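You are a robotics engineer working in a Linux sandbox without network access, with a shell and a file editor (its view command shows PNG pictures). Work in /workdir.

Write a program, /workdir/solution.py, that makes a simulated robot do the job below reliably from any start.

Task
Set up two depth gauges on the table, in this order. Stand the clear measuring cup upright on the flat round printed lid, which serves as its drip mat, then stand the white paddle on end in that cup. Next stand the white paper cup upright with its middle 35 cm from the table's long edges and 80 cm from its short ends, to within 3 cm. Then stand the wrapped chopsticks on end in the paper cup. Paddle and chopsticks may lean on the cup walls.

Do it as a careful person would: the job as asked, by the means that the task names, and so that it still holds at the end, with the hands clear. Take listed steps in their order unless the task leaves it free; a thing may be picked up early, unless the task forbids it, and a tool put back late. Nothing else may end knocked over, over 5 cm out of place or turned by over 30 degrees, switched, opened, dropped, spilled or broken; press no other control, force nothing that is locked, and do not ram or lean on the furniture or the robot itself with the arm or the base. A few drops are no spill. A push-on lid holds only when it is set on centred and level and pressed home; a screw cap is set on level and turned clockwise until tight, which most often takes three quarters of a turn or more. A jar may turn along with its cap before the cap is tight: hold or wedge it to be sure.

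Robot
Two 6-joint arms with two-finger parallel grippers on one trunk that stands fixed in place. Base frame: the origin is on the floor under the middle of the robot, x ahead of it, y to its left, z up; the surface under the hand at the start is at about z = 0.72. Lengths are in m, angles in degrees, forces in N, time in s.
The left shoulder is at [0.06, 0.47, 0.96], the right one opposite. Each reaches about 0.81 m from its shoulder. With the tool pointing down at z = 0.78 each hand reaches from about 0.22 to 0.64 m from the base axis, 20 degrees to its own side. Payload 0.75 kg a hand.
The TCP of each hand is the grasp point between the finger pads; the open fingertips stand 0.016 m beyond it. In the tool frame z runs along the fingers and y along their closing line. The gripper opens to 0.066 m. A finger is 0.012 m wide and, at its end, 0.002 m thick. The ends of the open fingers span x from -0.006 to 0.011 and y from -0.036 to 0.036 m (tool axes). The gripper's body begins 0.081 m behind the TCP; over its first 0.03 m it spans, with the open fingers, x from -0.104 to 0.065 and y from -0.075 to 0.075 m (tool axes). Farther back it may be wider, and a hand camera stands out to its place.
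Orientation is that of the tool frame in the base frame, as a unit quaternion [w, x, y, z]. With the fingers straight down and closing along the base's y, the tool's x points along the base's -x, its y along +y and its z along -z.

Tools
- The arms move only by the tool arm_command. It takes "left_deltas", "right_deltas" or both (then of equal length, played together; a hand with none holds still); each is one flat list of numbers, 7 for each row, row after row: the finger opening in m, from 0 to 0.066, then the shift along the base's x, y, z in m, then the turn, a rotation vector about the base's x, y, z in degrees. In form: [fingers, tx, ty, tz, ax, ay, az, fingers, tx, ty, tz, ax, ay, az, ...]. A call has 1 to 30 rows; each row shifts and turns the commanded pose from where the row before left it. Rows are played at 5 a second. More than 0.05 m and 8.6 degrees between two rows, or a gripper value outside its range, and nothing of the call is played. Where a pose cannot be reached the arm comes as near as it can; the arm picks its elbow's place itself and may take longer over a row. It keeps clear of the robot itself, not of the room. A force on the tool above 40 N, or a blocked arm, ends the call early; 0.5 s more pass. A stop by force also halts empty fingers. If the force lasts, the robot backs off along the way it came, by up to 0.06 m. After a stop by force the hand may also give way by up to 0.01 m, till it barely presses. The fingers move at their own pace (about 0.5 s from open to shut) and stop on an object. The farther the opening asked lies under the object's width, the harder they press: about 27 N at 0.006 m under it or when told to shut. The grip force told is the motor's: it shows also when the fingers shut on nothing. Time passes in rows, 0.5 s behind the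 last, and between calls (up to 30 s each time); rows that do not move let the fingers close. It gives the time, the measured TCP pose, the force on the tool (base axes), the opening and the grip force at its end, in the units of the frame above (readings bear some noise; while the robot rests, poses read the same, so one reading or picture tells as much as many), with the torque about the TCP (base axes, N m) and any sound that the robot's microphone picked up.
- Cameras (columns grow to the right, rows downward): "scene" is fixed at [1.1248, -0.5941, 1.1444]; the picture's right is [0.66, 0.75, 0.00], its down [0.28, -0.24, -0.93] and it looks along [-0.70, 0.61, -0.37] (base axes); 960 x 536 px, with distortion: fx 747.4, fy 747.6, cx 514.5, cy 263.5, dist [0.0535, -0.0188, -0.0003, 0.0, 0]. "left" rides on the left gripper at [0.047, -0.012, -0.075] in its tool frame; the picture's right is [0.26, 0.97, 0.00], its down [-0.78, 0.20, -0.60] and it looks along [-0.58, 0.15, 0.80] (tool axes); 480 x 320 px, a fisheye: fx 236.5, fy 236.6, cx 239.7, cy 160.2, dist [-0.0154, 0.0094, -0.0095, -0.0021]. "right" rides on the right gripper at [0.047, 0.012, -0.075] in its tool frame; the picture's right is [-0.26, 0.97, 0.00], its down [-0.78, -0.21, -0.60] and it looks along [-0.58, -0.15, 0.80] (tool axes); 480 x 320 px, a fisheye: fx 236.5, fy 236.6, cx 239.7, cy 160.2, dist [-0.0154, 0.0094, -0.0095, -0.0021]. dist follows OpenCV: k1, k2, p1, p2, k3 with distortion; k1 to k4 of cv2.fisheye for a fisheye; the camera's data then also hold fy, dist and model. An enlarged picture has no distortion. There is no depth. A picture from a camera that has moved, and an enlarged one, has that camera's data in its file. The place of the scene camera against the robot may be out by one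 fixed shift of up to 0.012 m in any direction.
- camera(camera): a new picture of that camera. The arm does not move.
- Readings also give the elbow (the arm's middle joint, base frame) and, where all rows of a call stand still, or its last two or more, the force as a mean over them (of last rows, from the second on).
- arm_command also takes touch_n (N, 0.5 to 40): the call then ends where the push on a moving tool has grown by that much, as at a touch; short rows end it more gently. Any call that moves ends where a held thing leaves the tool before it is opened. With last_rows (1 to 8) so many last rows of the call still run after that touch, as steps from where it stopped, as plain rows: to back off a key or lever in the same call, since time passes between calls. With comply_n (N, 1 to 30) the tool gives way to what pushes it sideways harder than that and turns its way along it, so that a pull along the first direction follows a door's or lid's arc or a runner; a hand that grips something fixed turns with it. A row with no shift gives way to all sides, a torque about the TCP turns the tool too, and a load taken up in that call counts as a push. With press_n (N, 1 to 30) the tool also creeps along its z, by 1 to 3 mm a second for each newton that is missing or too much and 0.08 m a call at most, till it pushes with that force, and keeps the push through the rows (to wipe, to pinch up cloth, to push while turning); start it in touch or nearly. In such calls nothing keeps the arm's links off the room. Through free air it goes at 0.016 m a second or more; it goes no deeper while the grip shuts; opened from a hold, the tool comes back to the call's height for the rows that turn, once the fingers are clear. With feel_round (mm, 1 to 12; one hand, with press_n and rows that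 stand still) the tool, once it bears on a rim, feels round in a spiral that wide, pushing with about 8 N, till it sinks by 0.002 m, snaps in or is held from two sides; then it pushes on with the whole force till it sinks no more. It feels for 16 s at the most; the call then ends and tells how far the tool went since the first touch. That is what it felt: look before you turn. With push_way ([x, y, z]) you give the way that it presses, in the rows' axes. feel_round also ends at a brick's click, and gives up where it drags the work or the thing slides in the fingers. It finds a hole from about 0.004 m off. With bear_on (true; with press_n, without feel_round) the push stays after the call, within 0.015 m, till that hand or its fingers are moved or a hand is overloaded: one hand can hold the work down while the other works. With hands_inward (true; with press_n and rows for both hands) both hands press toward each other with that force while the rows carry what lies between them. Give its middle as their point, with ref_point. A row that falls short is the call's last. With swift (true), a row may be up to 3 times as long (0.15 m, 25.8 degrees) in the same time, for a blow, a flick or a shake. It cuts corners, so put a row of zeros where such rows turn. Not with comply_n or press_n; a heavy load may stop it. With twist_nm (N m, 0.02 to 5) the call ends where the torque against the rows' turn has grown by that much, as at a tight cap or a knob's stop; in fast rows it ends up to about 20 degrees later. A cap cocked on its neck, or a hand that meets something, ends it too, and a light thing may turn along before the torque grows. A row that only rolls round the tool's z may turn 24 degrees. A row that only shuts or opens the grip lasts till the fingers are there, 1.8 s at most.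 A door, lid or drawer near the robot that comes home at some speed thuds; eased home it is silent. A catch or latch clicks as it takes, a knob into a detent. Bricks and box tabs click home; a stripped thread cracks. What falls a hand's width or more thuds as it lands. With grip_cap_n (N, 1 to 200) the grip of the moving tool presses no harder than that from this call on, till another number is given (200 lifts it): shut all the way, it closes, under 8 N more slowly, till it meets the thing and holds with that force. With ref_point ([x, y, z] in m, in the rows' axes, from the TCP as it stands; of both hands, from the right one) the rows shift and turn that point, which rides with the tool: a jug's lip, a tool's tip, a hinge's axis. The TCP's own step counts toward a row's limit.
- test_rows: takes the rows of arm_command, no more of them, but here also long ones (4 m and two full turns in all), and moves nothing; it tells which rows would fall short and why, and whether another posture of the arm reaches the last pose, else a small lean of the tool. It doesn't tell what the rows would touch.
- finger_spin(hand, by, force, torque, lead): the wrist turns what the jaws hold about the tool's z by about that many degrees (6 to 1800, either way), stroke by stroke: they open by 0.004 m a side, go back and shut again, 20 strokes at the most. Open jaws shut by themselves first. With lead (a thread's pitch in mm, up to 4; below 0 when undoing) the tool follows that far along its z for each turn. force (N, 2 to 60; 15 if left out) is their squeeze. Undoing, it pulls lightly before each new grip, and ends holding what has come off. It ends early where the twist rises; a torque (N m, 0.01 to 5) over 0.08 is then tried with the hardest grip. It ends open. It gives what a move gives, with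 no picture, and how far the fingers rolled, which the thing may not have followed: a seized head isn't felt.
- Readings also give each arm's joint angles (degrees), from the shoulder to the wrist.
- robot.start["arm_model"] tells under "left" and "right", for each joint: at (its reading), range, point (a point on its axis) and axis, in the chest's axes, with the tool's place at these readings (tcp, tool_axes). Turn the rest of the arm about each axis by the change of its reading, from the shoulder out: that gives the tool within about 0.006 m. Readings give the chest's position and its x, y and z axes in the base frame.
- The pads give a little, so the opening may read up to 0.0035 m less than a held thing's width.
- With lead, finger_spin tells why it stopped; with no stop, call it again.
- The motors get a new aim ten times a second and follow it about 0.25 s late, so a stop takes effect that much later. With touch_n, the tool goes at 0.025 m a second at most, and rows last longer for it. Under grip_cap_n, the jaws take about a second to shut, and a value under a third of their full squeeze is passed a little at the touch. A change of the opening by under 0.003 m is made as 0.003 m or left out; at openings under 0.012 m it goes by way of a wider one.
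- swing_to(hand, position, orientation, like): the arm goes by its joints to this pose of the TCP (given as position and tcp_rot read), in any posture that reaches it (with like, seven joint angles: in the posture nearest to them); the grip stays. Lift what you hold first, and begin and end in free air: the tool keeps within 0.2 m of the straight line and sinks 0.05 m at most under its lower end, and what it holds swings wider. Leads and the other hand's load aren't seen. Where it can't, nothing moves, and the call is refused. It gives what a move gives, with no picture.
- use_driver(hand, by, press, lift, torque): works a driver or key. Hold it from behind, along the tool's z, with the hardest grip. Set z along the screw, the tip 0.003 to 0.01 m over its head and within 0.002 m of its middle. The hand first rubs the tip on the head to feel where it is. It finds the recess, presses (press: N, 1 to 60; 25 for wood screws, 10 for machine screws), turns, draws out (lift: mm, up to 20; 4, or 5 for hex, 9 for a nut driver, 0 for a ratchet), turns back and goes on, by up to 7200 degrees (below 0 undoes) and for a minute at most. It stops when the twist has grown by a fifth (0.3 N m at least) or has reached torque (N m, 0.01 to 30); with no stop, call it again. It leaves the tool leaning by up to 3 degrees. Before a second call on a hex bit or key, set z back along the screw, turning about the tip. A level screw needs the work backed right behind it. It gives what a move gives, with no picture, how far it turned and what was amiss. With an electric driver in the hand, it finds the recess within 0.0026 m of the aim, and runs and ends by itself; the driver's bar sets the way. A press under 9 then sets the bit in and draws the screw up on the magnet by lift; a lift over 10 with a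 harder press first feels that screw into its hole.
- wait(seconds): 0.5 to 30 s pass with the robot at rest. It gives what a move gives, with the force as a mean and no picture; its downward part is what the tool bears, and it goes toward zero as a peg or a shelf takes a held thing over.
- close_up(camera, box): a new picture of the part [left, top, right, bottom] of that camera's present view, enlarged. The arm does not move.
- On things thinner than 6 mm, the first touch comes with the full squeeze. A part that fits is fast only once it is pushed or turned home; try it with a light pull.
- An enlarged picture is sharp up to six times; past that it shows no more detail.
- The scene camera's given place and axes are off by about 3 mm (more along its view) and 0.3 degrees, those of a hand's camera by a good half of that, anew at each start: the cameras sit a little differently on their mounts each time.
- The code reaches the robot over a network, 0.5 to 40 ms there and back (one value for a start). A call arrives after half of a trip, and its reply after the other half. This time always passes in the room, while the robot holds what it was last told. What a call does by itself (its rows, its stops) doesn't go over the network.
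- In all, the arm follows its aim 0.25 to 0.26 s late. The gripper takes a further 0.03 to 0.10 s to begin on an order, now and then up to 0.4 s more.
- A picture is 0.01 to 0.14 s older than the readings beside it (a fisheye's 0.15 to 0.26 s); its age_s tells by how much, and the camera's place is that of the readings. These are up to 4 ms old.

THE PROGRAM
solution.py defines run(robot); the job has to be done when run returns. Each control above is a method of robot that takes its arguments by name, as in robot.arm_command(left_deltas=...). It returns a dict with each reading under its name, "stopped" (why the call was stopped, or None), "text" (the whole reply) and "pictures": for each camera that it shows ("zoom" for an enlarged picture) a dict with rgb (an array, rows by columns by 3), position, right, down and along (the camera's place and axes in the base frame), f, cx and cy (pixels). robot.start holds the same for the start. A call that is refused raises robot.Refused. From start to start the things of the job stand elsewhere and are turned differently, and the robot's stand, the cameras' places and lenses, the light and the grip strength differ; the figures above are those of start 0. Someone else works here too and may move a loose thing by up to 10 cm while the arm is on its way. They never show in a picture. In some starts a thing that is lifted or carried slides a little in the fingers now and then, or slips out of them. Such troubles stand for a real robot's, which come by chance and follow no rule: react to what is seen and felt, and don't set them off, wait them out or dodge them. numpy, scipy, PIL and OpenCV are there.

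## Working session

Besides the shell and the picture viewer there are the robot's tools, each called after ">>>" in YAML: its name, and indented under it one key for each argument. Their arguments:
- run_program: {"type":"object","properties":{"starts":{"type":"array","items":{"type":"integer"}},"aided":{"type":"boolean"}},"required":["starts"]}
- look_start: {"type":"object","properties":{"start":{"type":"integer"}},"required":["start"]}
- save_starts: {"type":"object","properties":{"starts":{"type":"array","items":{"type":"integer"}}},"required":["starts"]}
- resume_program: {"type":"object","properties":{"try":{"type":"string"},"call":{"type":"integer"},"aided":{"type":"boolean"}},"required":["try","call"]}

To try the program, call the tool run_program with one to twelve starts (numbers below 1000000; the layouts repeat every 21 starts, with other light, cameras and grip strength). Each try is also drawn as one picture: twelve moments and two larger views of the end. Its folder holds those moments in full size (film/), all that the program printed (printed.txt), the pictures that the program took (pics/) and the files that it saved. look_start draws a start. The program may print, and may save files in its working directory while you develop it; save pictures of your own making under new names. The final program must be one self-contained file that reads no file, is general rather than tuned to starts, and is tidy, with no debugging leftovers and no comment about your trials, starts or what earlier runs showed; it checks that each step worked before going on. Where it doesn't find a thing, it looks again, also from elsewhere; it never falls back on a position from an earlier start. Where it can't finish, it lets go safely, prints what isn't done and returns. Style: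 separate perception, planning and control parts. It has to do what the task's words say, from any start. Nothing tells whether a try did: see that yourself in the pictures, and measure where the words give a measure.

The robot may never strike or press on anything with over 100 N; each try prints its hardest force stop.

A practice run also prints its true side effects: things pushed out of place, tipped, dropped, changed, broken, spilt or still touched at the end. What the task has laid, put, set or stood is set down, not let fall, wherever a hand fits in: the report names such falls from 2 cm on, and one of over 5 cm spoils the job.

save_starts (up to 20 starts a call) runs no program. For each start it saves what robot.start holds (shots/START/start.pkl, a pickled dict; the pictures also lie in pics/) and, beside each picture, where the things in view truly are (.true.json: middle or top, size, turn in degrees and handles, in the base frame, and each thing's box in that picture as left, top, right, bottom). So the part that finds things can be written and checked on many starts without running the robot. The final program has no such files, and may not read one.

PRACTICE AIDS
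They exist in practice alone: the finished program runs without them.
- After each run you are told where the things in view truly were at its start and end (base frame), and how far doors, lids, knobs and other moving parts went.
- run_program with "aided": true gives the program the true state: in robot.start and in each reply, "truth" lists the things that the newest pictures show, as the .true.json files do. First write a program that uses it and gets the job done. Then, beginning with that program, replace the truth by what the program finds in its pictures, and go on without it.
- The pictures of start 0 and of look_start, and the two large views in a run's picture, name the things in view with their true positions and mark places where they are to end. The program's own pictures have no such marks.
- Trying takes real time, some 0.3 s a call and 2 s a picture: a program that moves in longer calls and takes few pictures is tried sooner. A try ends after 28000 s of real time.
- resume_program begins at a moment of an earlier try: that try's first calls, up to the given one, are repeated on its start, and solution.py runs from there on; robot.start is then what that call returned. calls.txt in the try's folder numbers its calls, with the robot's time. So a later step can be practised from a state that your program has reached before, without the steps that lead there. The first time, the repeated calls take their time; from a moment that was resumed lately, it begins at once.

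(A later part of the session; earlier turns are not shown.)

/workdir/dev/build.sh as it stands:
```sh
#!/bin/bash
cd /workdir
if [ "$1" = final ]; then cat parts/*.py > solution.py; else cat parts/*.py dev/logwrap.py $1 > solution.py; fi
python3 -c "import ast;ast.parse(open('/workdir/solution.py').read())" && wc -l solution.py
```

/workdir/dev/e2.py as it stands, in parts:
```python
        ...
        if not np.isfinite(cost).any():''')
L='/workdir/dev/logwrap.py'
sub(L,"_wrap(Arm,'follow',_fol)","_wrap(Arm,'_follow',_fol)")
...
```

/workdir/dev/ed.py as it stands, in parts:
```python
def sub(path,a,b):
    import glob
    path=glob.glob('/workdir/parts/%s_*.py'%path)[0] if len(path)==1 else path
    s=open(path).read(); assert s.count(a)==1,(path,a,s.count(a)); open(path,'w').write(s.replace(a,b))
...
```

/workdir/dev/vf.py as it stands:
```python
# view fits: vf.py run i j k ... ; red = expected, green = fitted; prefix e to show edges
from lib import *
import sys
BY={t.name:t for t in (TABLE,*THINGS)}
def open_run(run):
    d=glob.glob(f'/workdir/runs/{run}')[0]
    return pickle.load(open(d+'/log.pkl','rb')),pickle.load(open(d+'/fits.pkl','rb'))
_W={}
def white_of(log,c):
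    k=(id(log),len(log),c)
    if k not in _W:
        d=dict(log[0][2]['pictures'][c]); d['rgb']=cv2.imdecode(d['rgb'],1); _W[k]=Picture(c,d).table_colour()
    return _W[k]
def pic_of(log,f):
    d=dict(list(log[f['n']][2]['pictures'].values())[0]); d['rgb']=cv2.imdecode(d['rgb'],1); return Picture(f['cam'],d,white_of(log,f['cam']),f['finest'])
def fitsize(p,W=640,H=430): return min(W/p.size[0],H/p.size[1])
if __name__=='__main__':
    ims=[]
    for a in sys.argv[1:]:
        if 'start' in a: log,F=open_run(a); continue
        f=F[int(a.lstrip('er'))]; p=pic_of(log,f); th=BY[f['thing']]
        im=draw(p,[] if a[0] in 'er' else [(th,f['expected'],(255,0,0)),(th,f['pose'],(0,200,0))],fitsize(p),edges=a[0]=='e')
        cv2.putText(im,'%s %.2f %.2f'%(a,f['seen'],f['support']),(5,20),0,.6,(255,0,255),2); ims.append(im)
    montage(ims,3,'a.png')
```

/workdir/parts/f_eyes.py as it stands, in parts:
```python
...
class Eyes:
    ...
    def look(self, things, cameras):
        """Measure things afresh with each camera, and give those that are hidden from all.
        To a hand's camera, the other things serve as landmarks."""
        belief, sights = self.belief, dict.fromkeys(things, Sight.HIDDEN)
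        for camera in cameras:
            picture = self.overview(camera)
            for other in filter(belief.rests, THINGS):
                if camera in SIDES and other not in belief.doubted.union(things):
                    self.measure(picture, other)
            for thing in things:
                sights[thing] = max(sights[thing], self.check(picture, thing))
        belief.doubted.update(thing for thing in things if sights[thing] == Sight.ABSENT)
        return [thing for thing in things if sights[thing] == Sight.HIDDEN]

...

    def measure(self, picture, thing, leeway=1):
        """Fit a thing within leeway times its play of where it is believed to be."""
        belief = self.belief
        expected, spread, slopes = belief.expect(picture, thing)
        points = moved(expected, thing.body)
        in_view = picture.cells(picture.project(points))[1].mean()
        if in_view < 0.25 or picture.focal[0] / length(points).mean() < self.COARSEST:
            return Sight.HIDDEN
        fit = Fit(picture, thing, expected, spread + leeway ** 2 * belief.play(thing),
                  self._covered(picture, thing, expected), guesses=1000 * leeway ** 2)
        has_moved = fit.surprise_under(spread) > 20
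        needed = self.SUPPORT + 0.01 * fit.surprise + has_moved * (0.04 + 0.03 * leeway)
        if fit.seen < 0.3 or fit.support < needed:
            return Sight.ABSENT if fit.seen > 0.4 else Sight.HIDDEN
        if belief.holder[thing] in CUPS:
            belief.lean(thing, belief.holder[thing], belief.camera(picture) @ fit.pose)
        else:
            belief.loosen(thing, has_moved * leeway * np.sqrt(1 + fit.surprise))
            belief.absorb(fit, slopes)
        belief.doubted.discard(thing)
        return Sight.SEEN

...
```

```bash
cd /workdir && cat parts/c_kin.py parts/d_picture.py; cat dev/logwrap.py; cat dev/ed.py
```

```text
# ======================================================================================
# The arms' geometry
# ======================================================================================

class Linkage:
    """Kinematics of one arm: waist, shoulder, elbow and a roll-pitch-roll wrist."""
    USED = [0, 1, 3, 4, 5, 6]

    def __init__(self, start, side):
        self.side, model = side, start["arm_model"][side]
        shoulder, elbow, wrist = np.array(model["point"])[[1, 3, 5]]
        self.base = shoulder + start["chest position"]
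        self.upper, self.fore = length(elbow - shoulder), length(wrist - elbow)
        self.tool = length(model["tcp"] - wrist)
        mirror = np.sign(model["axis"][0][Z])
        self.signs = np.array([mirror, 1, 1, mirror, 1, mirror])
        self.limits = np.array(model["range"])[self.USED].T * DEG
        waist, lift = self._angles(model["at"])[:2]
        outward = (elbow - shoulder) @ [np.cos(waist), np.sin(waist), 0]
        self.crank = np.arctan2(outward, elbow[Z] - shoulder[Z]) - lift

    def _angles(self, reading):
        return np.array(reading)[self.USED] * self.signs * DEG

    def read(self, reply):
        """The joints in a reply; its TCP position tells them finer than its angles do."""
        joints = self._angles(reply[f"{self.side}_joint angles"])
        pose = self.tcp(joints)
        pose[:3, 3] = reply[f"{self.side}_position"]
        finer = self.solve(pose)
        return finer if np.abs(finer - joints).max() < DEG else joints

    def frames(self, joints):
        """Frames at the shoulder, elbow, wrist and TCP; each z runs along the arm."""
        q = np.moveaxis(np.asarray(joints), -1, 0)
        shoulder = shift(*self.base) @ turn(Z, q[0]) @ turn(Y, q[1] + self.crank)
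        elbow = shoulder @ shift(z=self.upper) @ turn(Y, q[2] - self.crank)
        wrist = elbow @ shift(z=self.fore) @ turn(Z, q[3]) @ turn(Y, q[4])
        return shoulder, elbow, wrist, wrist @ turn(Z, q[5]) @ shift(z=self.tool)

    def tcp(self, joints):
        return self.frames(joints)[-1]

    def solve(self, pose):
        """Joints for TCP pose(s), elbow up and wrist bent down; NaN out of reach."""
        wrist = pose[..., :3, 3] - pose[..., :3, Z] * self.tool - self.base
        cos = (length(wrist) ** 2 - self.upper ** 2 - self.fore ** 2) / (2 * self.upper * self.fore)
        bend = np.arccos(np.where(np.abs(cos) < 1, cos, np.nan))
        lift = (np.arctan2(length(wrist[..., :2]), wrist[..., Z])
                - np.arctan2(self.fore * np.sin(bend), self.upper + self.fore * cos))
        rest = turn(Y, -lift - bend) @ turn(Z, -heading(wrist)) @ pose
        return np.stack([heading(wrist), lift - self.crank, bend + self.crank,
                         heading(rest[..., :3, Z]), np.arccos(np.clip(rest[..., Z, Z], -1, 1)),
                         np.arctan2(rest[..., Z, Y], -rest[..., Z, X])], -1)

    def levers(self, joints):
        """The lever that weight at the hand has on each joint."""
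        shoulder, elbow, wrist, tcp = self.frames(joints)
        load = moved(tcp, np.array([[-0.02, 0, -0.09]]))[..., 0, :]
        axes = [(shoulder, Y), (elbow, Y), (elbow, Z), (wrist, Y), (wrist, Z)]
        levers = [np.cross(frame[..., :3, axis], load - frame[..., :3, 3])[..., Z]
                  for frame, axis in axes]
        return np.stack([0 * levers[0]] + levers, -1)


# ======================================================================================
# Perception: pictures and outline fitting
# ======================================================================================

class Picture:
    """One picture with its lens and its edges, indexed by direction."""
    BINS = 12

    def __init__(self, camera, data, white=None, finest_focal=np.inf):
        self.camera, self.white = camera, white
        self.pose = shift(*data["position"])
        axes = np.array([data["right"], data["down"], data["along"]]).T
        self.pose[:3, :3] = Rotation.from_matrix(axes).as_matrix()
        self.focal = np.array([data["f"], data.get("fy", data["f"])], float)
        self.centre = np.array([data["cx"], data["cy"]], float) - 0.5
        self.lens, self.distortion = data.get("model"), data.get("dist")
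        rgb = np.asarray(data["rgb"], np.float32)
        scale = finest_focal / self.focal[0]
        if scale < 1:
            rgb = cv2.resize(rgb, None, fx=scale, fy=scale, interpolation=cv2.INTER_AREA)
            self.focal, self.centre = self.focal * scale, (self.centre + 0.5) * scale - 0.5
        self.rgb, self.size = rgb, np.array(rgb.shape[1::-1])

    @cached_property
    def dark(self):
        """Where the robot's black parts are."""
        grey = cv2.GaussianBlur(self.rgb, (0, 0), 1).max(axis=2)
        return grey < 0.38 * np.percentile(grey, 90)

    @cached_property
    def hidden(self):
        """Where no edge can be expected. A hand's own fingers are always in front."""
        grow = cv2.erode if self.camera == "scene" else cv2.dilate
        return grow(np.uint8(self.dark), np.ones((5, 5))) > 0

    @cached_property
    def edges(self):
        """Edge mask and edge normals; brightness and hue count by their own grain."""
        mix = np.float32([[1 / 3, 1 / 3, 1 / 3], [1, 0, -1], [-0.5, 1, -0.5]])
        smooth = cv2.GaussianBlur(self.rgb @ mix.T, (0, 0), 1.0)
        smooth[..., 1:] = cv2.GaussianBlur(smooth[..., 1:], (0, 0), 0.8)
        dx, dy = (cv2.Sobel(smooth, cv2.CV_32F, *order) / 8 for order in ((1, 0), (0, 1)))
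        grain = np.percentile(np.hypot(dx, dy)[~self.dark], 30, axis=0)
        grain = np.float32(np.clip(grain, [0.22, 0.12, 0.12], [0.6, 0.35, 0.35]))
        dx, dy = dx / grain, dy / grain
        xx, yy, xy = (dx * dx).sum(2), (dy * dy).sum(2), (dx * dy).sum(2)
        contrast = np.sqrt((xx + yy + np.hypot(xx - yy, 2 * xy)) / 2)
        contrast -= 0.7 * cv2.morphologyEx(contrast, cv2.MORPH_OPEN, np.ones((9, 9)))  # shading
        normal = np.arctan2(cv2.blur(2 * xy, (3, 3)), cv2.blur(xx - yy, (3, 3))) / 2
        dx, dy = (np.int16(20 * contrast * part(normal)) for part in (np.cos, np.sin))
        return (cv2.Canny(dx, dy, 20 * 3.0, 20 * 5.0, L2gradient=True) > 0) & ~self.hidden, normal

    @cached_property
    def nearest_edge(self):
        return self._index(self.edges[0])

    @cached_property
    def nearest_border(self):
        """Like nearest_edge, for the edges round the table top alone."""
        whole = np.uint8(binary_fill_holes(self.top))
        rim = cv2.morphologyEx(whole, cv2.MORPH_GRADIENT, np.ones((13, 13)))
        return self._index(self.edges[0] & (rim > 0))

    def _index(self, edges):
        """For each direction and pixel, the nearest of these edges that runs that way."""
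        index = []
        for angle in np.arange(self.BINS, dtype=np.float32) * np.pi / self.BINS:
            alike = edges & (np.abs(np.cos(self.edges[1] - angle)) > np.cos(20 * DEG))
            alike[0, 0] = True
            label = cv2.distanceTransformWithLabels(
                np.uint8(~alike), cv2.DIST_L2, 5, labelType=cv2.DIST_LABEL_PIXEL)[1]
            index.append(np.int16(np.argwhere(alike)[:, ::-1])[label - 1])
        return np.array(index)

    @cached_property
    def top(self):
        """The bare table top: the plain, pale areas that lie before the robot."""
        plain = cv2.erode(np.uint8(~(self.edges[0] | self.dark)), np.ones((7, 7)))
        plain &= np.ptp(self.rgb, axis=2) < 0.24 * self.rgb.max(axis=2) + 0.2 * np.maximum(
            self.rgb[..., 2] - self.rgb[..., 0], 0)
        count, areas = cv2.connectedComponents(plain)
        before = np.transpose(grid(np.arange(0.3, 0.72, 0.02), np.arange(-0.6, 0.6, 0.02), TABLE_Z))
        cells, inside = self.cells(self.project(moved(np.linalg.inv(self.pose), before)))
        votes = np.bincount(areas[cells][inside], minlength=count)
        votes[0] = 0
        return (votes > max(3, 0.1 * votes.max()))[areas]

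    def table_colour(self):
        return np.median(self.rgb[self.top if self.top.any() else ~self.dark], axis=0)

    @cached_property
    def tints(self):
        """Where each tint is, judged against the camera's white."""
        logs = np.log((cv2.GaussianBlur(self.rgb, (0, 0), 0.7) + 8) / (self.white + 8))
        red, green, blue = np.moveaxis(logs, -1, 0)
        return {"green": cv2.dilate(np.uint8(green - red > 0.07), np.ones((5, 5))),
                "wood": red - blue > 0.18, "cream": (red - blue > 0.015) & (red - blue < 0.18),
                "clear": np.abs(green - red) < 0.07}

    def tint(self, thing, poses):
        """How much of its tint a thing would show at pose(s) in the camera's frame."""
        cells = self.cells(self.project(moved(poses, thing.tinted)))[0]
        return self.tints[thing.tint][cells].mean(-1)

    def project(self, points):
        """Pixels of points given in the camera's frame."""
        k = self.distortion
        x, y, z = np.moveaxis(points, -1, 0)
        if self.lens == "fisheye":
            off_axis = np.hypot(x, y) + 1e-9
            angle = np.minimum(np.arctan2(off_axis, z), 1.4)
            scale = angle * np.polyval([*k[3::-1], 1], angle ** 2) / off_axis
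        else:
            scale = 1 / np.maximum(z, 1e-3)
            if self.lens is not None:
                squared = np.minimum((x * x + y * y) * scale ** 2, 2)
                scale = scale * np.polyval([k[4], k[1], k[0], 1], squared)
        return np.stack([x * scale, y * scale], -1) * self.focal + self.centre

    def cells(self, pixels):
        """Array indices of pixels, and which of them lie in the picture."""
        kept = np.clip(pixels, 2, self.size - 3)
        column, row = np.moveaxis((kept + 0.5).astype(int), -1, 0)
        return (row, column), (kept == pixels).all(-1)


class Fit:
    """The best match of a thing's outline near an expected pose in the camera's frame.

    spread is the covariance of that pose's error, as a nudge. Afterwards: pose is the
    fitted pose, seen the share of the outline in view, support the share of that which
    lies on edges, and surprise the squared Mahalanobis distance from the expectation.
    information and pull are the edges' evidence on the nudge, in information form.
    """
    TOLERANCE = 2.0
    INDEPENDENT_EDGES = 14

    def __init__(self, picture, thing, expected, spread, covered=False, guesses=1000):
        self.picture, self.expected, self.hidden = picture, expected, picture.hidden | covered
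        self.index = picture.nearest_border if thing is TABLE else picture.nearest_edge
        self.outline = thing.outline(np.linalg.inv(expected)[:3, 3])
        self.prior = np.linalg.inv(spread + 1e-10 * np.eye(6))
        self.stretch = length(project_outline(picture, expected, *self.outline)[1]).mean()
        steps = np.random.default_rng(0).multivariate_normal(np.zeros(6), 1.7 * spread, guesses)
        steps[0] = 0
        pixels, _, _, gaps, visible = self._match(steps)
        strays = length(pixels - pixels[0])[visible > 0]
        tolerance = np.clip(np.median(strays) / 3 if strays.size else 0, 3, 14)
        steps = steps[np.argsort(-self._merit(steps, gaps, visible, tolerance))[:guesses // 50]]
        for width in np.geomspace(tolerance, self.TOLERANCE, 7):
            steps = self._improve(steps, width)[0]
        merit = self._merit(steps, *self._match(steps)[3:], self.TOLERANCE)
        step = steps[[np.argmax(merit)]]
        self.outline = thing.outline(np.linalg.inv(expected @ nudge(step[0]))[:3, 3])
        for _ in range(4):
            step, information, pull = self._improve(step, self.TOLERANCE)
        gaps, visible = self._match(step)[3:]
        self.step, self.information, self.pull = step[0], information[0], pull[0]
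        self.pose = expected @ nudge(self.step)
        self.seen = visible.mean()
        self.support = np.sum(visible * (gaps < self.TOLERANCE)) / max(visible.sum(), 1)
        self.surprise = self.step @ self.prior @ self.step

    def surprise_under(self, spread):
        """How much the edges disagree with the expected pose, given that it is this sure."""
        return self.step @ np.linalg.solve(np.eye(6) + self.information @ spread, self.pull)

    def _match(self, steps):
        return match_edges(self.picture, self.index, self.hidden, self.expected @ nudge(steps),
                           self.outline, self.stretch)

    def _merit(self, steps, gaps, visible, tolerance):
        agreement = visible * (np.exp(-(gaps / tolerance) ** 2) - 0.35)
        surprise = np.einsum("ki,ij,kj->k", steps, self.prior, steps)
        return agreement.sum(1) / max(visible.sum(1).max(), 1) - 0.003 * surprise

    def _improve(self, steps, width):
        """One robust Gauss-Newton round for each of the steps."""
        pixels, normals, offsets, gaps, visible = self._match(steps)
        poses = self.expected @ nudge((steps[:, None] + 1e-5 * np.eye(6)).reshape(-1, 6))
        places = moved(poses.reshape(-1, 6, 4, 4), self.outline[0])
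        slopes = np.einsum("kjnc,knc->knj", self.picture.project(places) - pixels[:, None],
                           normals) / 1e-5
        weights = visible * np.exp(-(gaps / width) ** 2)
        weights *= np.minimum(self.INDEPENDENT_EDGES / (weights.sum(1, keepdims=True) + 1e-9), 0.3)
        weights /= (width / 4) ** 2 + (0.0004 * self.picture.focal[0] / length(places[:, 0])) ** 2
        information = np.einsum("kni,kn,knj->kij", slopes, weights, slopes)
        pull = (np.einsum("kni,kn->ki", slopes, weights * offsets)
                + np.einsum("kij,kj->ki", information, steps))
        return np.linalg.solve(information + self.prior, pull[..., None])[..., 0], information, pull


def project_outline(picture, poses, points, tangents):
    pixels = picture.project(moved(poses, points))
    return pixels, picture.project(moved(poses, points + 1e-4 * tangents)) - pixels


def match_edges(picture, index, hidden, poses, outline, least_stretch=0):
    """Lay an outline on a picture at each pose. Gives its pixels and normals, the way to
    the nearest like edge along the normal, the distance to it, and how much of the
    outline each point shows: nothing if it is out of view, else 1 on average, or less
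    where the pose shrinks the outline under the least stretch."""
    pixels, along = project_outline(picture, poses, *outline)
    stretch = length(along) + 1e-12
    normals = along[..., ::-1] * [1, -1] / stretch[..., None]
    bins = np.round(heading(normals) * picture.BINS / np.pi).astype(int) % picture.BINS
    cells, inside = picture.cells(pixels)
    way = index[(bins, *cells)] - pixels
    shares = stretch / np.maximum(stretch.mean(-1, keepdims=True), least_stretch)
    visible = shares * (inside & ~hidden[cells])
    return pixels, normals, np.sum(way * normals, -1), length(way), visible


def scan_table(picture, camera, table, thing):
    """Search the whole table for a thing. Gives likely poses, the best first."""
    spans = [np.arange(0.05 - half, half - 0.05, 0.007) for half in TABLE.half_size]
    spots = moved(table, np.transpose(grid(*spans, 0)))
    view = np.linalg.inv(camera)
    middles = moved(view, spots + [0, 0, thing.height / 2])
    cells, inside = picture.cells(picture.project(middles))
    scale = picture.focal[0] / length(middles)
    clear = cv2.distanceTransform(np.uint8(~picture.edges[0]), cv2.DIST_L2, 3)[cells]
    busy = inside & ~picture.dark[cells] & (clear < (0.04 if thing.is_round else 0.008) * scale)
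    spots, scale = spots[busy], scale[busy, None]
    if not len(spots):
        return []
    if thing.is_round:
        toward = camera[:3, 3] - spots
        eye = np.array([np.median(length(toward[:, :2])), 0, toward[0, Z]])
        yaws = [heading(toward)]
    else:
        eye, yaws = np.array([0, 0, 1.0]), np.arange(0, 360, 6) * DEG
    outline = [part[::3] for part in thing.outline(eye)]
    poses = np.array([shift(*spots.T) @ turn(Z, yaw) for yaw in yaws])
    merits = []
    for batch in view @ poses:
        gaps, visible = match_edges(picture, picture.nearest_edge, picture.hidden,
                                    batch, outline)[3:]
        merits.append(np.mean(visible * (np.exp(-(gaps / (0.006 * scale)) ** 2) - 0.35), 1))
    order = np.argsort(-np.ravel(merits))[:3000]
    poses, merits = poses.reshape(-1, 4, 4)[order], np.ravel(merits)[order]
    poses = poses[np.argsort(-merits - 0.25 * picture.tint(thing, view @ poses))]
    spread = np.diag([0.006, 0.006, 0.003, 0, 0, 0 if thing.is_round else 3 * DEG]) ** 2
    found = []
    while len(poses) and len(found) < 5:
        fit = Fit(picture, thing, view @ poses[0], spread, guesses=200)
        score = fit.seen * (fit.support - 0.35) + 0.25 * picture.tint(thing, fit.pose)
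        found.append((score, camera @ fit.pose))
        apart = length(poses[:, :3, 3] - poses[0, :3, 3]) > 0.025
        poses = poses[apart | (poses[:, :3, X] @ poses[0, :3, X] < 0.9)]
    return [pose for score, pose in sorted(found, key=lambda item: -item[0]) if score > 0.15]




# ---- development only ----
import pickle as _pk, time as _time, traceback as _tb
_LOG=[]; _TXT=[]; _NOW={'t':0,'truth':{}, 'n':0}
_NAMES={'measuring cup':MEASURING_CUP,'paper cup':PAPER_CUP,'moulded cup lid':LID,'mixing paddle':PADDLE,'wrapped chopsticks':CHOPSTICKS,'first drawing table':TABLE}
_MM=np.array([1000]*3+[1/DEG]*3)
def _f(v,d=1): return '['+' '.join('%.*f'%(d,x) for x in np.ravel(v))+']'
def _say(*a): _TXT.append('%6.1f #%d '%(_NOW['t'],_NOW['n'])+' '.join(map(str,a)))
def _pack(r):
    r=dict(r); r['pictures']={c:{**d,'rgb':cv2.imencode('.png',np.asarray(d['rgb']))[1]} for c,d in r.get('pictures',{}).items()}; return r
class _Rec:
    def __init__(s,robot): s._r=robot; s.start=robot.start; s.Refused=robot.Refused; s._note('start',{},robot.start)
    def _note(s,n,kw,r):
        _LOG.append((n,kw,_pack(r))); _NOW['t']=r.get('t',_NOW['t']); _NOW['n']=len(_LOG)-1
        for t in r.get('truth',[]):
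            if t['name'] in _NAMES: _NOW['truth'][_NAMES[t['name']]]=t
        if r.get('stopped') or r.get('heard'): _say('!!!',r.get('stopped'),r.get('heard'))
    def __getattr__(s,n):
        def call(**kw):
            r=getattr(s._r,n)(**kw); s._note(n,kw,r); return r
        return call
def _err(B,th):
    t=_NOW['truth'].get(th)
    if not B.knows(th): return ''
    P=B.pose(th); c=(P@shift(z=th.height/2))[:3,3]
    o='at '+_f(c,3)
    if th is not TABLE and not th.is_round: o+=' yaw %.0f elev %.1f'%(heading(P[:3,0])/DEG,np.arcsin(P[2,0])/DEG)
    if t: o+=' err '+_f((c-t.get('centre',t.get('top')))*1000)+' tilt %.1f/%s'%(np.arccos(min(1,P[2,2]))/DEG,t.get('tilt'))
    return o
_FITS=[]
def _wrap(cls,name,after=None,before=None):
    f=getattr(cls,name)
    def g(*a,**k):
        if before: before(*a,**k)
        t=_time.process_time(); r=f(*a,**k); _NOW['dt']=_time.process_time()-t
        if after: after(r,*a,**k)
        return r
    setattr(cls,name,g)
def _pic(r,s,camera,data,white=None,finest_focal=np.inf): s.n=_NOW['n']; s.finest=finest_focal
_wrap(Picture,'__init__',_pic)
def _fit(r,s,picture,thing,expected,spread,covered=False,guesses=1000):
    if guesses<=200: return
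    s.thing=thing; _NOW['fit']=s
    _FITS.append(dict(n=picture.n,cam=picture.camera,finest=picture.finest,thing=thing.name,expected=expected,spread=spread,covered=np.packbits(s.hidden),pose=s.pose,seen=s.seen,support=s.support,surprise=s.surprise,ok=False,held=getattr(_NOW['job'].belief.holder.get(thing),'name',_NOW['job'].belief.holder.get(thing))))
    _say('   fit%d %s%s %-6s seen %.2f sup %.2f sur %.0f tint %.2f'%(len(_FITS)-1,picture.camera[0],'w' if picture.lens else 'z',thing.name[:6],s.seen,s.support,s.surprise,0 if thing is TABLE else picture.tint(thing,s.pose)),_f(s.step*_MM,0))
_wrap(Fit,'__init__',_fit)
def _abs(r,B,fit,slopes): _FITS[-1]['ok']=True; _TXT[-1]+=' OK '+_err(B,fit.thing)+(' sd '+_f(B.sigmas(TABLE)[:2]*1000,0) if fit.thing is TABLE else '')
_wrap(Belief,'absorb',_abs)
def _loo(r,B,th,leeway=1):
    if leeway and _tb.extract_stack()[-3].name=='measure': _TXT[-1]+=' LOOSE'
_wrap(Belief,'loosen',_loo)
def _lean(r,B,th,cup,pose):
    if _tb.extract_stack()[-3].name=='measure': _TXT[-1]+=' INCUP '+_err(B,th)
_wrap(Belief,'lean',_lean)
def _fol(r,A,w,pace):
    B=A.belief; q=B.joints[A.side]; H=B.hand(A.side); G=B.hand(A.side,w[-1]); last=_LOG[-1][2]
    _say(' move',A.side[0],'to',_f(G[:3,3],3),'q',_f(q/DEG,0),'off',_f((H[:3,3]-G[:3,3])*1000),'%.1fdeg'%(length(step_between(G,H)[3:])/DEG),'F',_f(last.get(A.side+'_contact_force',[0]),0),'w %.4f'%A.width,'drag %.0f'%A.drag)
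_wrap(Arm,'_follow',_fol)
_wrap(Arm,'set_fingers',lambda r,A,o,**k:_say(' fingers',A.side[0],o,'->',A.width,_LOG[-1][2].get(A.side+'_grip_force')))
def _nm(m,P,thing,base):
    if not m: return _say('PLAN none')
    T=P.belief.pose(thing)@m.reach
    _say('PLAN',m.side,thing.name,'->',m.seats.base.name,'(relay)' if len(m.seats.poses)==100 else '','hold',_f(m.hold[:3,3],3),'z',_f(T[:3,2],2),'skew',_f(step_between(m.hold,m.reach)[3:]/DEG,0),'cost %.1f'%m.cost,'%.1fs'%_NOW['dt'])
_wrap(Planner,'next_move',_nm)
_wrap(Arm,'wipe',lambda r,A,o:_fol(r,A,[A.joints],0))
for _n in ('draw_in','pick','place','locate','free_hands','lift_clear','put_down'): _wrap(Job,_n,before=lambda *a,_n=_n,**k:_say(_n.upper()))
_wrap(Eyes,'search',lambda r,E,th,c:_say('SEARCH',c,[t.name for t in th],'missing',[t.name for t in E.belief.doubted],'%.1fs'%_NOW['dt']))
_wrap(Job,'take_stock',lambda r,J:_say('TODO',[t.name for t in J.to_do]))
_wrap(Job,'__init__',lambda r,J,robot:_NOW.update(job=J))
_print=print
def print(*a): _say('PRINT',*a); _print('%.0f'%_NOW['t'],*a)
_run=run
def run(robot):
    try: _run(_Rec(robot))
    except Exception: print(_tb.format_exc()[-900:])
    finally:
        B=_NOW['job'].belief
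        for th in (TABLE,*THINGS): _say('END',th.name,_err(B,th))
        for s in SIDES: _say(s,'offset',_f(B.mean[B.at[s,'offset']]/DEG),'base',_f(B.mean[B.at[s,'base']]*1000),'mount',_f(B.mean[B.at[s,'mount']]*_MM))
        _say('scene',_f(B.mean[B.at['scene']]*_MM),'cpu %.0f'%_time.process_time())
        open('trace.txt','w').write('\n'.join(_TXT)+'\n'); _pk.dump(_FITS,open('fits.pkl','wb')); _pk.dump(_LOG,open('log.pkl','wb'))
def sub(path,a,b):
    import glob
    path=glob.glob('/workdir/parts/%s_*.py'%path)[0] if len(path)==1 else path
    s=open(path).read(); assert s.count(a)==1,(path,a,s.count(a)); open(path,'w').write(s.replace(a,b))
def cut(path,a,b,new):
    import glob
    path=glob.glob('/workdir/parts/%s_*.py'%path)[0] if len(path)==1 else path
    s=open(path).read(); assert s.count(a)==1,(path,a,s.count(a)); i=s.index(a); j=s.index(b,i+1) if b else len(s); open(path,'w').write(s[:i]+new+s[j:])
```

```bash
cd /workdir && cp -r parts parts_v019 && cat > /tmp/e1.py <<'EOF'
import sys; sys.path.insert(0,'/workdir/dev')
from ed import *
sub('f','''                    self.measure(picture, other)
''','''                    self.measure(picture, other, may_move=False)
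''')
sub('f','''    def measure(self, picture, thing, leeway=1):''','''    def measure(self, picture, thing, leeway=1, may_move=True):''')
sub('f','''        if fit.seen < 0.3 or fit.support < needed:''','''        if fit.seen < 0.3 or fit.support < needed or (has_moved and not may_move):''')
EOF
python3 /tmp/e1.py && dev/build.sh && cat dev/health.py
```

```text
1755 solution.py
from vf import *
import os,re
for d in sorted(glob.glob('../runs/%s*'%sys.argv[1])):
    log=pickle.load(open(d+'/log.pkl','rb')); tr=open(d+'/trace.txt').read().split('\n'); out=[]
    held={}; cur=None; th=None
    for l in tr:
        m=re.match(r' *([\d.]+) #(\d+) +(.*)',l)
        if not m: continue
        if m[3].startswith('PLAN') and 'none' not in m[3]: th=m[3].split()[2][:5]
        if re.match(r'fingers . 0 ->',m[3]): cur=th
        held[int(m[2])]=cur
        if re.match(r'fingers . 0\.0[24]',m[3]): cur=None
        e=re.search(r'(fit\d+ .. \w+) .*(OK|INCUP).* err \[(.*?)\]',m[3])
        if e and float(m[1])>30 and length(np.float64(e[3].split()))>13: out.append('%s %s err[%s]'%(m[1],e[1],e[3]))
    last={}; t=0
    for i,(n,kw,r) in enumerate(log):
        t=r.get('t',t)
        for x in r.get('truth',[]):
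            if x['name'] in list(NAMES)+['soup spoon'] and 'centre' in x:
                c=np.array(x['centre']); o=last.get(x['name'])
                if o is not None and length(c-o[0])>.005 and not any(held.get(k) and held[k] in x['name'] for k in range(o[1],i+1)):
                    out.append('%.0f MOVE %s %s tilt %s'%(t,x['name'][-9:],np.round((c-o[0])*1000).astype(int),x['tilt']))
                last[x['name']]=(c,i)
    print(d[8:],'; '.join(out)[:600])
```

>>> run_program:
  starts: [200,201,202,203,204,205,206,207,208,209,210,211]

```text
start 200: the program ran to its end; ended at 313 s after 197 calls; force stops 0; side effects: none; picture: runs/020_start200/film.png
truly, at the start (base frame, m): measuring cup middle [0.636, -0.433, 0.765], turned -135.0 degrees; moulded cup lid middle [0.631, -0.193, 0.722], turned -135.0 degrees; mixing paddle middle [0.697, 0.262, 0.724], turned -66.0 degrees; beaker top [0.636, -0.433, 0.724], turned -135.0 degrees; paper cup middle [0.283, -0.26, 0.773], turned 96.0 degrees; first drawing table top [0.5, -0.05, 0.72], turned 180.0 degrees; wrapped chopsticks middle [0.314, 0.215, 0.722], turned -153.0 degrees; line cup top [0.283, -0.26, 0.724], turned 96.0 degrees; soup spoon middle [0.527, -0.55, 0.726], turned 180.0 degrees
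truly, at the end (base frame, m): measuring cup middle [0.633, -0.193, 0.77], turned -93.0 degrees; moulded cup lid middle [0.631, -0.194, 0.722], turned -135.0 degrees; mixing paddle middle [0.622, -0.228, 0.824], turned 71.0 degrees; beaker top [0.634, -0.193, 0.729], turned -93.0 degrees; paper cup middle [0.506, -0.054, 0.773], turned 12.0 degrees; first drawing table top [0.5, -0.05, 0.72], turned 180.0 degrees; wrapped chopsticks middle [0.505, -0.023, 0.813], turned -89.0 degrees; line cup top [0.506, -0.054, 0.724], turned 12.0 degrees; soup spoon middle [0.527, -0.55, 0.726], turned 180.0 degrees

start 201: the program ran to its end; ended at 251 s after 172 calls; force stops 0; side effects: none; picture: runs/020_start201/film.png
truly, at the start (base frame, m): measuring cup middle [0.571, -0.293, 0.765], turned 125.0 degrees; moulded cup lid middle [0.377, -0.128, 0.722], turned 27.0 degrees; mixing paddle middle [0.551, 0.195, 0.724], turned -97.0 degrees; beaker top [0.571, -0.293, 0.724], turned 125.0 degrees; paper cup middle [0.244, -0.273, 0.773], turned 77.0 degrees; first drawing table top [0.55, 0.0, 0.72], turned 180.0 degrees; wrapped chopsticks middle [0.379, 0.168, 0.722], turned 74.0 degrees; line cup top [0.244, -0.273, 0.724], turned 77.0 degrees; soup spoon middle [0.489, -0.5, 0.726], turned 180.0 degrees
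truly, at the end (base frame, m): measuring cup middle [0.372, -0.121, 0.77], turned 160.0 degrees; moulded cup lid middle [0.376, -0.128, 0.722], turned 27.0 degrees; mixing paddle middle [0.376, -0.085, 0.825], turned -98.0 degrees; beaker top [0.372, -0.121, 0.729], turned 160.0 degrees; paper cup middle [0.553, 0.0, 0.773], turned -21.0 degrees; first drawing table top [0.55, 0.0, 0.72], turned 180.0 degrees; wrapped chopsticks middle [0.542, 0.028, 0.813], turned 105.0 degrees; line cup top [0.553, 0.0, 0.724], turned -21.0 degrees; soup spoon middle [0.489, -0.5, 0.726], turned 180.0 degrees

start 202: the program ran to its end; ended at 276 s after 178 calls; force stops 0; side effects: none; picture: runs/020_start202/film.png
truly, at the start (base frame, m): measuring cup middle [0.736, -0.306, 0.765], turned 13.0 degrees; moulded cup lid middle [0.62, -0.105, 0.722], turned -124.0 degrees; mixing paddle middle [0.692, 0.201, 0.724], turned 117.0 degrees; beaker top [0.736, -0.306, 0.724], turned 13.0 degrees; paper cup middle [0.329, -0.356, 0.773], turned -10.0 degrees; first drawing table top [0.45, 0.0, 0.72], turned -180.0 degrees; wrapped chopsticks middle [0.383, 0.095, 0.722], turned 9.0 degrees; line cup top [0.329, -0.356, 0.724], turned -10.0 degrees; soup spoon middle [0.555, -0.545, 0.726], turned 180.0 degrees
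truly, at the end (base frame, m): measuring cup middle [0.62, -0.107, 0.77], turned 33.0 degrees; moulded cup lid middle [0.62, -0.105, 0.722], turned -124.0 degrees; mixing paddle middle [0.616, -0.144, 0.824], turned 84.0 degrees; beaker top [0.62, -0.107, 0.729], turned 33.0 degrees; paper cup middle [0.45, 0.001, 0.773], turned -62.0 degrees; first drawing table top [0.45, 0.0, 0.72], turned -180.0 degrees; wrapped chopsticks middle [0.447, -0.03, 0.813], turned 91.0 degrees; line cup top [0.45, 0.001, 0.724], turned -62.0 degrees; soup spoon middle [0.555, -0.545, 0.726], turned 180.0 degrees

start 203: the program ran to its end; ended at 334 s after 233 calls; force stops 0; side effects: none; picture: runs/020_start203/film.png
truly, at the start (base frame, m): measuring cup middle [0.449, -0.431, 0.765], turned -99.0 degrees; moulded cup lid middle [0.532, -0.254, 0.722], turned -148.0 degrees; mixing paddle middle [0.509, 0.154, 0.724], turned -146.0 degrees; beaker top [0.449, -0.431, 0.724], turned -99.0 degrees; paper cup middle [0.304, -0.44, 0.773], turned -159.0 degrees; first drawing table top [0.55, -0.1, 0.72], turned -180.0 degrees; wrapped chopsticks middle [0.351, 0.139, 0.722], turned 104.0 degrees; line cup top [0.304, -0.44, 0.724], turned -159.0 degrees; soup spoon middle [0.488, -0.6, 0.726], turned 180.0 degrees
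truly, at the end (base frame, m): measuring cup middle [0.536, -0.255, 0.77], turned -82.0 degrees; moulded cup lid middle [0.531, -0.254, 0.722], turned -148.0 degrees; mixing paddle middle [0.571, -0.269, 0.824], turned 157.0 degrees; beaker top [0.536, -0.255, 0.729], turned -82.0 degrees; paper cup middle [0.551, -0.093, 0.773], turned -35.0 degrees; first drawing table top [0.55, -0.1, 0.72], turned -180.0 degrees; wrapped chopsticks middle [0.522, -0.086, 0.813], turned -19.0 degrees; line cup top [0.551, -0.093, 0.724], turned -35.0 degrees; soup spoon middle [0.488, -0.6, 0.726], turned 180.0 degrees
138 Setback: the paddle slipped out of the fingers.

start 204: the program ran to its end; ended at 254 s after 178 calls; force stops 0; side effects: none; picture: runs/020_start204/film.png
truly, at the start (base frame, m): measuring cup middle [0.637, -0.32, 0.765], turned 60.0 degrees; moulded cup lid middle [0.532, -0.158, 0.722], turned -63.0 degrees; mixing paddle middle [0.504, 0.353, 0.724], turned 88.0 degrees; beaker top [0.637, -0.32, 0.724], turned 60.0 degrees; paper cup middle [0.254, -0.106, 0.773], turned -50.0 degrees; first drawing table top [0.55, 0.0, 0.72], turned 180.0 degrees; wrapped chopsticks middle [0.256, 0.329, 0.722], turned 86.0 degrees; line cup top [0.254, -0.106, 0.724], turned -50.0 degrees; soup spoon middle [0.502, -0.5, 0.726], turned 180.0 degrees
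truly, at the end (base frame, m): measuring cup middle [0.53, -0.152, 0.77], turned 90.0 degrees; moulded cup lid middle [0.533, -0.156, 0.722], turned -62.0 degrees; mixing paddle middle [0.519, -0.117, 0.824], turned -72.0 degrees; beaker top [0.53, -0.152, 0.729], turned 90.0 degrees; paper cup middle [0.551, 0.0, 0.773], turned 14.0 degrees; first drawing table top [0.55, 0.0, 0.72], turned 180.0 degrees; wrapped chopsticks middle [0.545, 0.03, 0.813], turned 100.0 degrees; line cup top [0.551, 0.0, 0.724], turned 14.0 degrees; soup spoon middle [0.502, -0.5, 0.726], turned 180.0 degrees
100 Setback: the paddle slipped out of the fingers.

start 205: the program ran to its end; ended at 352 s after 228 calls; force stops 0; side effects: none; picture: runs/020_start205/film.png
truly, at the start (base frame, m): measuring cup middle [0.574, -0.339, 0.765], turned -99.0 degrees; moulded cup lid middle [0.514, -0.136, 0.722], turned -146.0 degrees; mixing paddle middle [0.639, 0.251, 0.724], turned 107.0 degrees; beaker top [0.574, -0.339, 0.724], turned -99.0 degrees; paper cup middle [0.457, -0.275, 0.773], turned 17.0 degrees; first drawing table top [0.5, 0.15, 0.72], turned 180.0 degrees; wrapped chopsticks middle [0.433, 0.354, 0.722], turned -159.0 degrees; line cup top [0.457, -0.275, 0.724], turned 17.0 degrees
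truly, at the end (base frame, m): measuring cup middle [0.518, -0.134, 0.77], turned -86.0 degrees; moulded cup lid middle [0.515, -0.136, 0.722], turned -147.0 degrees; mixing paddle middle [0.555, -0.137, 0.825], turned 176.0 degrees; beaker top [0.518, -0.134, 0.729], turned -86.0 degrees; paper cup middle [0.498, 0.152, 0.773], turned 78.0 degrees; first drawing table top [0.5, 0.15, 0.72], turned 180.0 degrees; wrapped chopsticks middle [0.525, 0.165, 0.813], turned -158.0 degrees; line cup top [0.498, 0.152, 0.724], turned 78.0 degrees
65 Setback: lost sight of the measuring cup.

start 206: the program ran to its end; ended at 277 s after 184 calls; force stops 0; side effects: none; picture: runs/020_start206/film.png
truly, at the start (base frame, m): measuring cup middle [0.521, -0.313, 0.765], turned 84.0 degrees; moulded cup lid middle [0.671, -0.176, 0.722], turned 144.0 degrees; mixing paddle middle [0.55, 0.126, 0.724], turned -103.0 degrees; beaker top [0.521, -0.313, 0.724], turned 84.0 degrees; paper cup middle [0.382, -0.306, 0.773], turned -161.0 degrees; first drawing table top [0.5, -0.05, 0.72], turned -180.0 degrees; wrapped chopsticks middle [0.377, 0.225, 0.722], turned 45.0 degrees; line cup top [0.382, -0.306, 0.724], turned -161.0 degrees; soup spoon middle [0.605, -0.585, 0.726], turned 180.0 degrees
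truly, at the end (base frame, m): measuring cup middle [0.68, -0.182, 0.77], turned 23.0 degrees; moulded cup lid middle [0.672, -0.179, 0.722], turned 143.0 degrees; mixing paddle middle [0.67, -0.217, 0.824], turned 74.0 degrees; beaker top [0.68, -0.181, 0.729], turned 23.0 degrees; paper cup middle [0.5, -0.049, 0.773], turned -99.0 degrees; first drawing table top [0.5, -0.05, 0.72], turned -180.0 degrees; wrapped chopsticks middle [0.498, -0.018, 0.813], turned 91.0 degrees; line cup top [0.5, -0.049, 0.724], turned -99.0 degrees

start 207: the program ran to its end; ended at 312 s after 198 calls; force stops 0; side effects: none; picture: runs/020_start207/film.png
truly, at the start (base frame, m): measuring cup middle [0.683, -0.497, 0.765], turned -125.0 degrees; moulded cup lid middle [0.683, -0.296, 0.722], turned 36.0 degrees; mixing paddle middle [0.677, 0.211, 0.724], turned 93.0 degrees; beaker top [0.683, -0.497, 0.724], turned -125.0 degrees; paper cup middle [0.333, -0.372, 0.773], turned -117.0 degrees; first drawing table top [0.5, 0.0, 0.72], turned -180.0 degrees; wrapped chopsticks middle [0.425, 0.118, 0.722], turned 164.0 degrees; line cup top [0.333, -0.372, 0.724], turned -117.0 degrees; soup spoon middle [0.605, -0.685, 0.726], turned 180.0 degrees
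truly, at the end (base frame, m): measuring cup middle [0.68, -0.293, 0.77], turned -100.0 degrees; moulded cup lid middle [0.682, -0.296, 0.722], turned 35.0 degrees; mixing paddle middle [0.649, -0.274, 0.825], turned -32.0 degrees; beaker top [0.68, -0.293, 0.729], turned -100.0 degrees; paper cup middle [0.5, 0.005, 0.773], turned -9.0 degrees; first drawing table top [0.5, 0.0, 0.72], turned -180.0 degrees; wrapped chopsticks middle [0.514, -0.022, 0.813], turned -63.0 degrees; line cup top [0.5, 0.005, 0.724], turned -9.0 degrees
66 Setback: lost sight of the measuring cup.
152 Setback: the paddle slipped out of the fingers.

start 208: the program ran to its end; ended at 277 s after 186 calls; force stops 0; side effects: none; picture: runs/020_start208/film.png
truly, at the start (base frame, m): measuring cup middle [0.763, -0.395, 0.765], turned -108.0 degrees; moulded cup lid middle [0.496, -0.409, 0.722], turned 79.0 degrees; mixing paddle middle [0.566, 0.132, 0.724], turned 150.0 degrees; beaker top [0.763, -0.395, 0.724], turned -108.0 degrees; paper cup middle [0.334, -0.356, 0.773], turned 127.0 degrees; first drawing table top [0.5, 0.0, 0.72], turned 180.0 degrees; wrapped chopsticks middle [0.274, 0.15, 0.722], turned -52.0 degrees; line cup top [0.334, -0.356, 0.724], turned 127.0 degrees
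truly, at the end (base frame, m): measuring cup middle [0.495, -0.415, 0.77], turned -32.0 degrees; moulded cup lid middle [0.497, -0.409, 0.722], turned 79.0 degrees; mixing paddle middle [0.517, -0.446, 0.824], turned 126.0 degrees; beaker top [0.495, -0.415, 0.729], turned -32.0 degrees; paper cup middle [0.499, 0.005, 0.773], turned -135.0 degrees; first drawing table top [0.5, 0.0, 0.72], turned 180.0 degrees; wrapped chopsticks middle [0.498, -0.026, 0.813], turned -86.0 degrees; line cup top [0.499, 0.005, 0.724], turned -135.0 degrees
90 Setback: the paddle slipped out of the fingers.
126 Setback: the paddle slipped out of the fingers.

start 209: the program ran to its end; ended at 309 s after 223 calls; force stops 0; side effects: none; picture: runs/020_start209/film.png
truly, at the start (base frame, m): measuring cup middle [0.747, -0.36, 0.765], turned 179.0 degrees; moulded cup lid middle [0.669, -0.242, 0.722], turned -174.0 degrees; mixing paddle middle [0.622, 0.313, 0.724], turned 17.0 degrees; beaker top [0.747, -0.36, 0.724], turned 179.0 degrees; paper cup middle [0.403, -0.297, 0.773], turned 59.0 degrees; first drawing table top [0.45, 0.0, 0.72], turned 180.0 degrees; wrapped chopsticks middle [0.399, 0.347, 0.722], turned -75.0 degrees; line cup top [0.403, -0.297, 0.724], turned 59.0 degrees; soup spoon middle [0.555, -0.572, 0.726], turned 180.0 degrees
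truly, at the end (base frame, m): measuring cup middle [0.666, -0.244, 0.77], turned -175.0 degrees; moulded cup lid middle [0.67, -0.242, 0.722], turned -174.0 degrees; mixing paddle middle [0.65, -0.278, 0.824], turned 64.0 degrees; beaker top [0.666, -0.244, 0.729], turned -175.0 degrees; paper cup middle [0.449, 0.002, 0.773], turned 157.0 degrees; first drawing table top [0.45, 0.0, 0.72], turned 180.0 degrees; wrapped chopsticks middle [0.479, -0.003, 0.813], turned 172.0 degrees; line cup top [0.449, 0.002, 0.724], turned 157.0 degrees

start 210: the program ran to its end; ended at 290 s after 188 calls; force stops 0; side effects: none; picture: runs/020_start210/film.png
truly, at the start (base frame, m): measuring cup middle [0.588, -0.372, 0.765], turned 52.0 degrees; moulded cup lid middle [0.499, -0.19, 0.722], turned -179.0 degrees; mixing paddle middle [0.605, 0.312, 0.724], turned -125.0 degrees; beaker top [0.588, -0.372, 0.724], turned 52.0 degrees; paper cup middle [0.27, -0.278, 0.773], turned 115.0 degrees; first drawing table top [0.5, -0.05, 0.72], turned -180.0 degrees; wrapped chopsticks middle [0.293, 0.104, 0.722], turned 164.0 degrees; line cup top [0.27, -0.278, 0.724], turned 115.0 degrees; soup spoon middle [0.487, -0.55, 0.726], turned 180.0 degrees
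truly, at the end (base frame, m): measuring cup middle [0.503, -0.19, 0.77], turned 73.0 degrees; moulded cup lid middle [0.499, -0.19, 0.722], turned -179.0 degrees; mixing paddle middle [0.527, -0.218, 0.824], turned 130.0 degrees; beaker top [0.503, -0.19, 0.729], turned 73.0 degrees; paper cup middle [0.502, -0.054, 0.773], turned -126.0 degrees; first drawing table top [0.5, -0.05, 0.72], turned -180.0 degrees; wrapped chopsticks middle [0.471, -0.049, 0.813], turned -8.0 degrees; line cup top [0.502, -0.054, 0.724], turned -126.0 degrees; soup spoon middle [0.487, -0.55, 0.726], turned 180.0 degrees
127 Setback: lost sight of the paddle.

start 211: the program ran to its end; ended at 283 s after 191 calls; force stops 0; side effects: none; picture: runs/020_start211/film.png
truly, at the start (base frame, m): measuring cup middle [0.761, -0.482, 0.765], turned 34.0 degrees; moulded cup lid middle [0.624, -0.145, 0.722], turned -155.0 degrees; mixing paddle middle [0.602, 0.266, 0.724], turned 34.0 degrees; beaker top [0.761, -0.482, 0.724], turned 34.0 degrees; paper cup middle [0.514, -0.272, 0.773], turned -1.0 degrees; wrapped chopsticks middle [0.338, 0.261, 0.722], turned -136.0 degrees; line cup top [0.514, -0.272, 0.724], turned -1.0 degrees
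truly, at the end (base frame, m): measuring cup middle [0.627, -0.145, 0.77], turned 15.0 degrees; moulded cup lid middle [0.624, -0.145, 0.722], turned -155.0 degrees; mixing paddle middle [0.664, -0.148, 0.824], turned 177.0 degrees; beaker top [0.627, -0.145, 0.729], turned 15.0 degrees; paper cup middle [0.499, -0.099, 0.773], turned 30.0 degrees; first drawing table top [0.5, -0.1, 0.72], turned 180.0 degrees; wrapped chopsticks middle [0.497, -0.069, 0.813], turned -85.0 degrees; line cup top [0.499, -0.099, 0.724], turned 30.0 degrees
```

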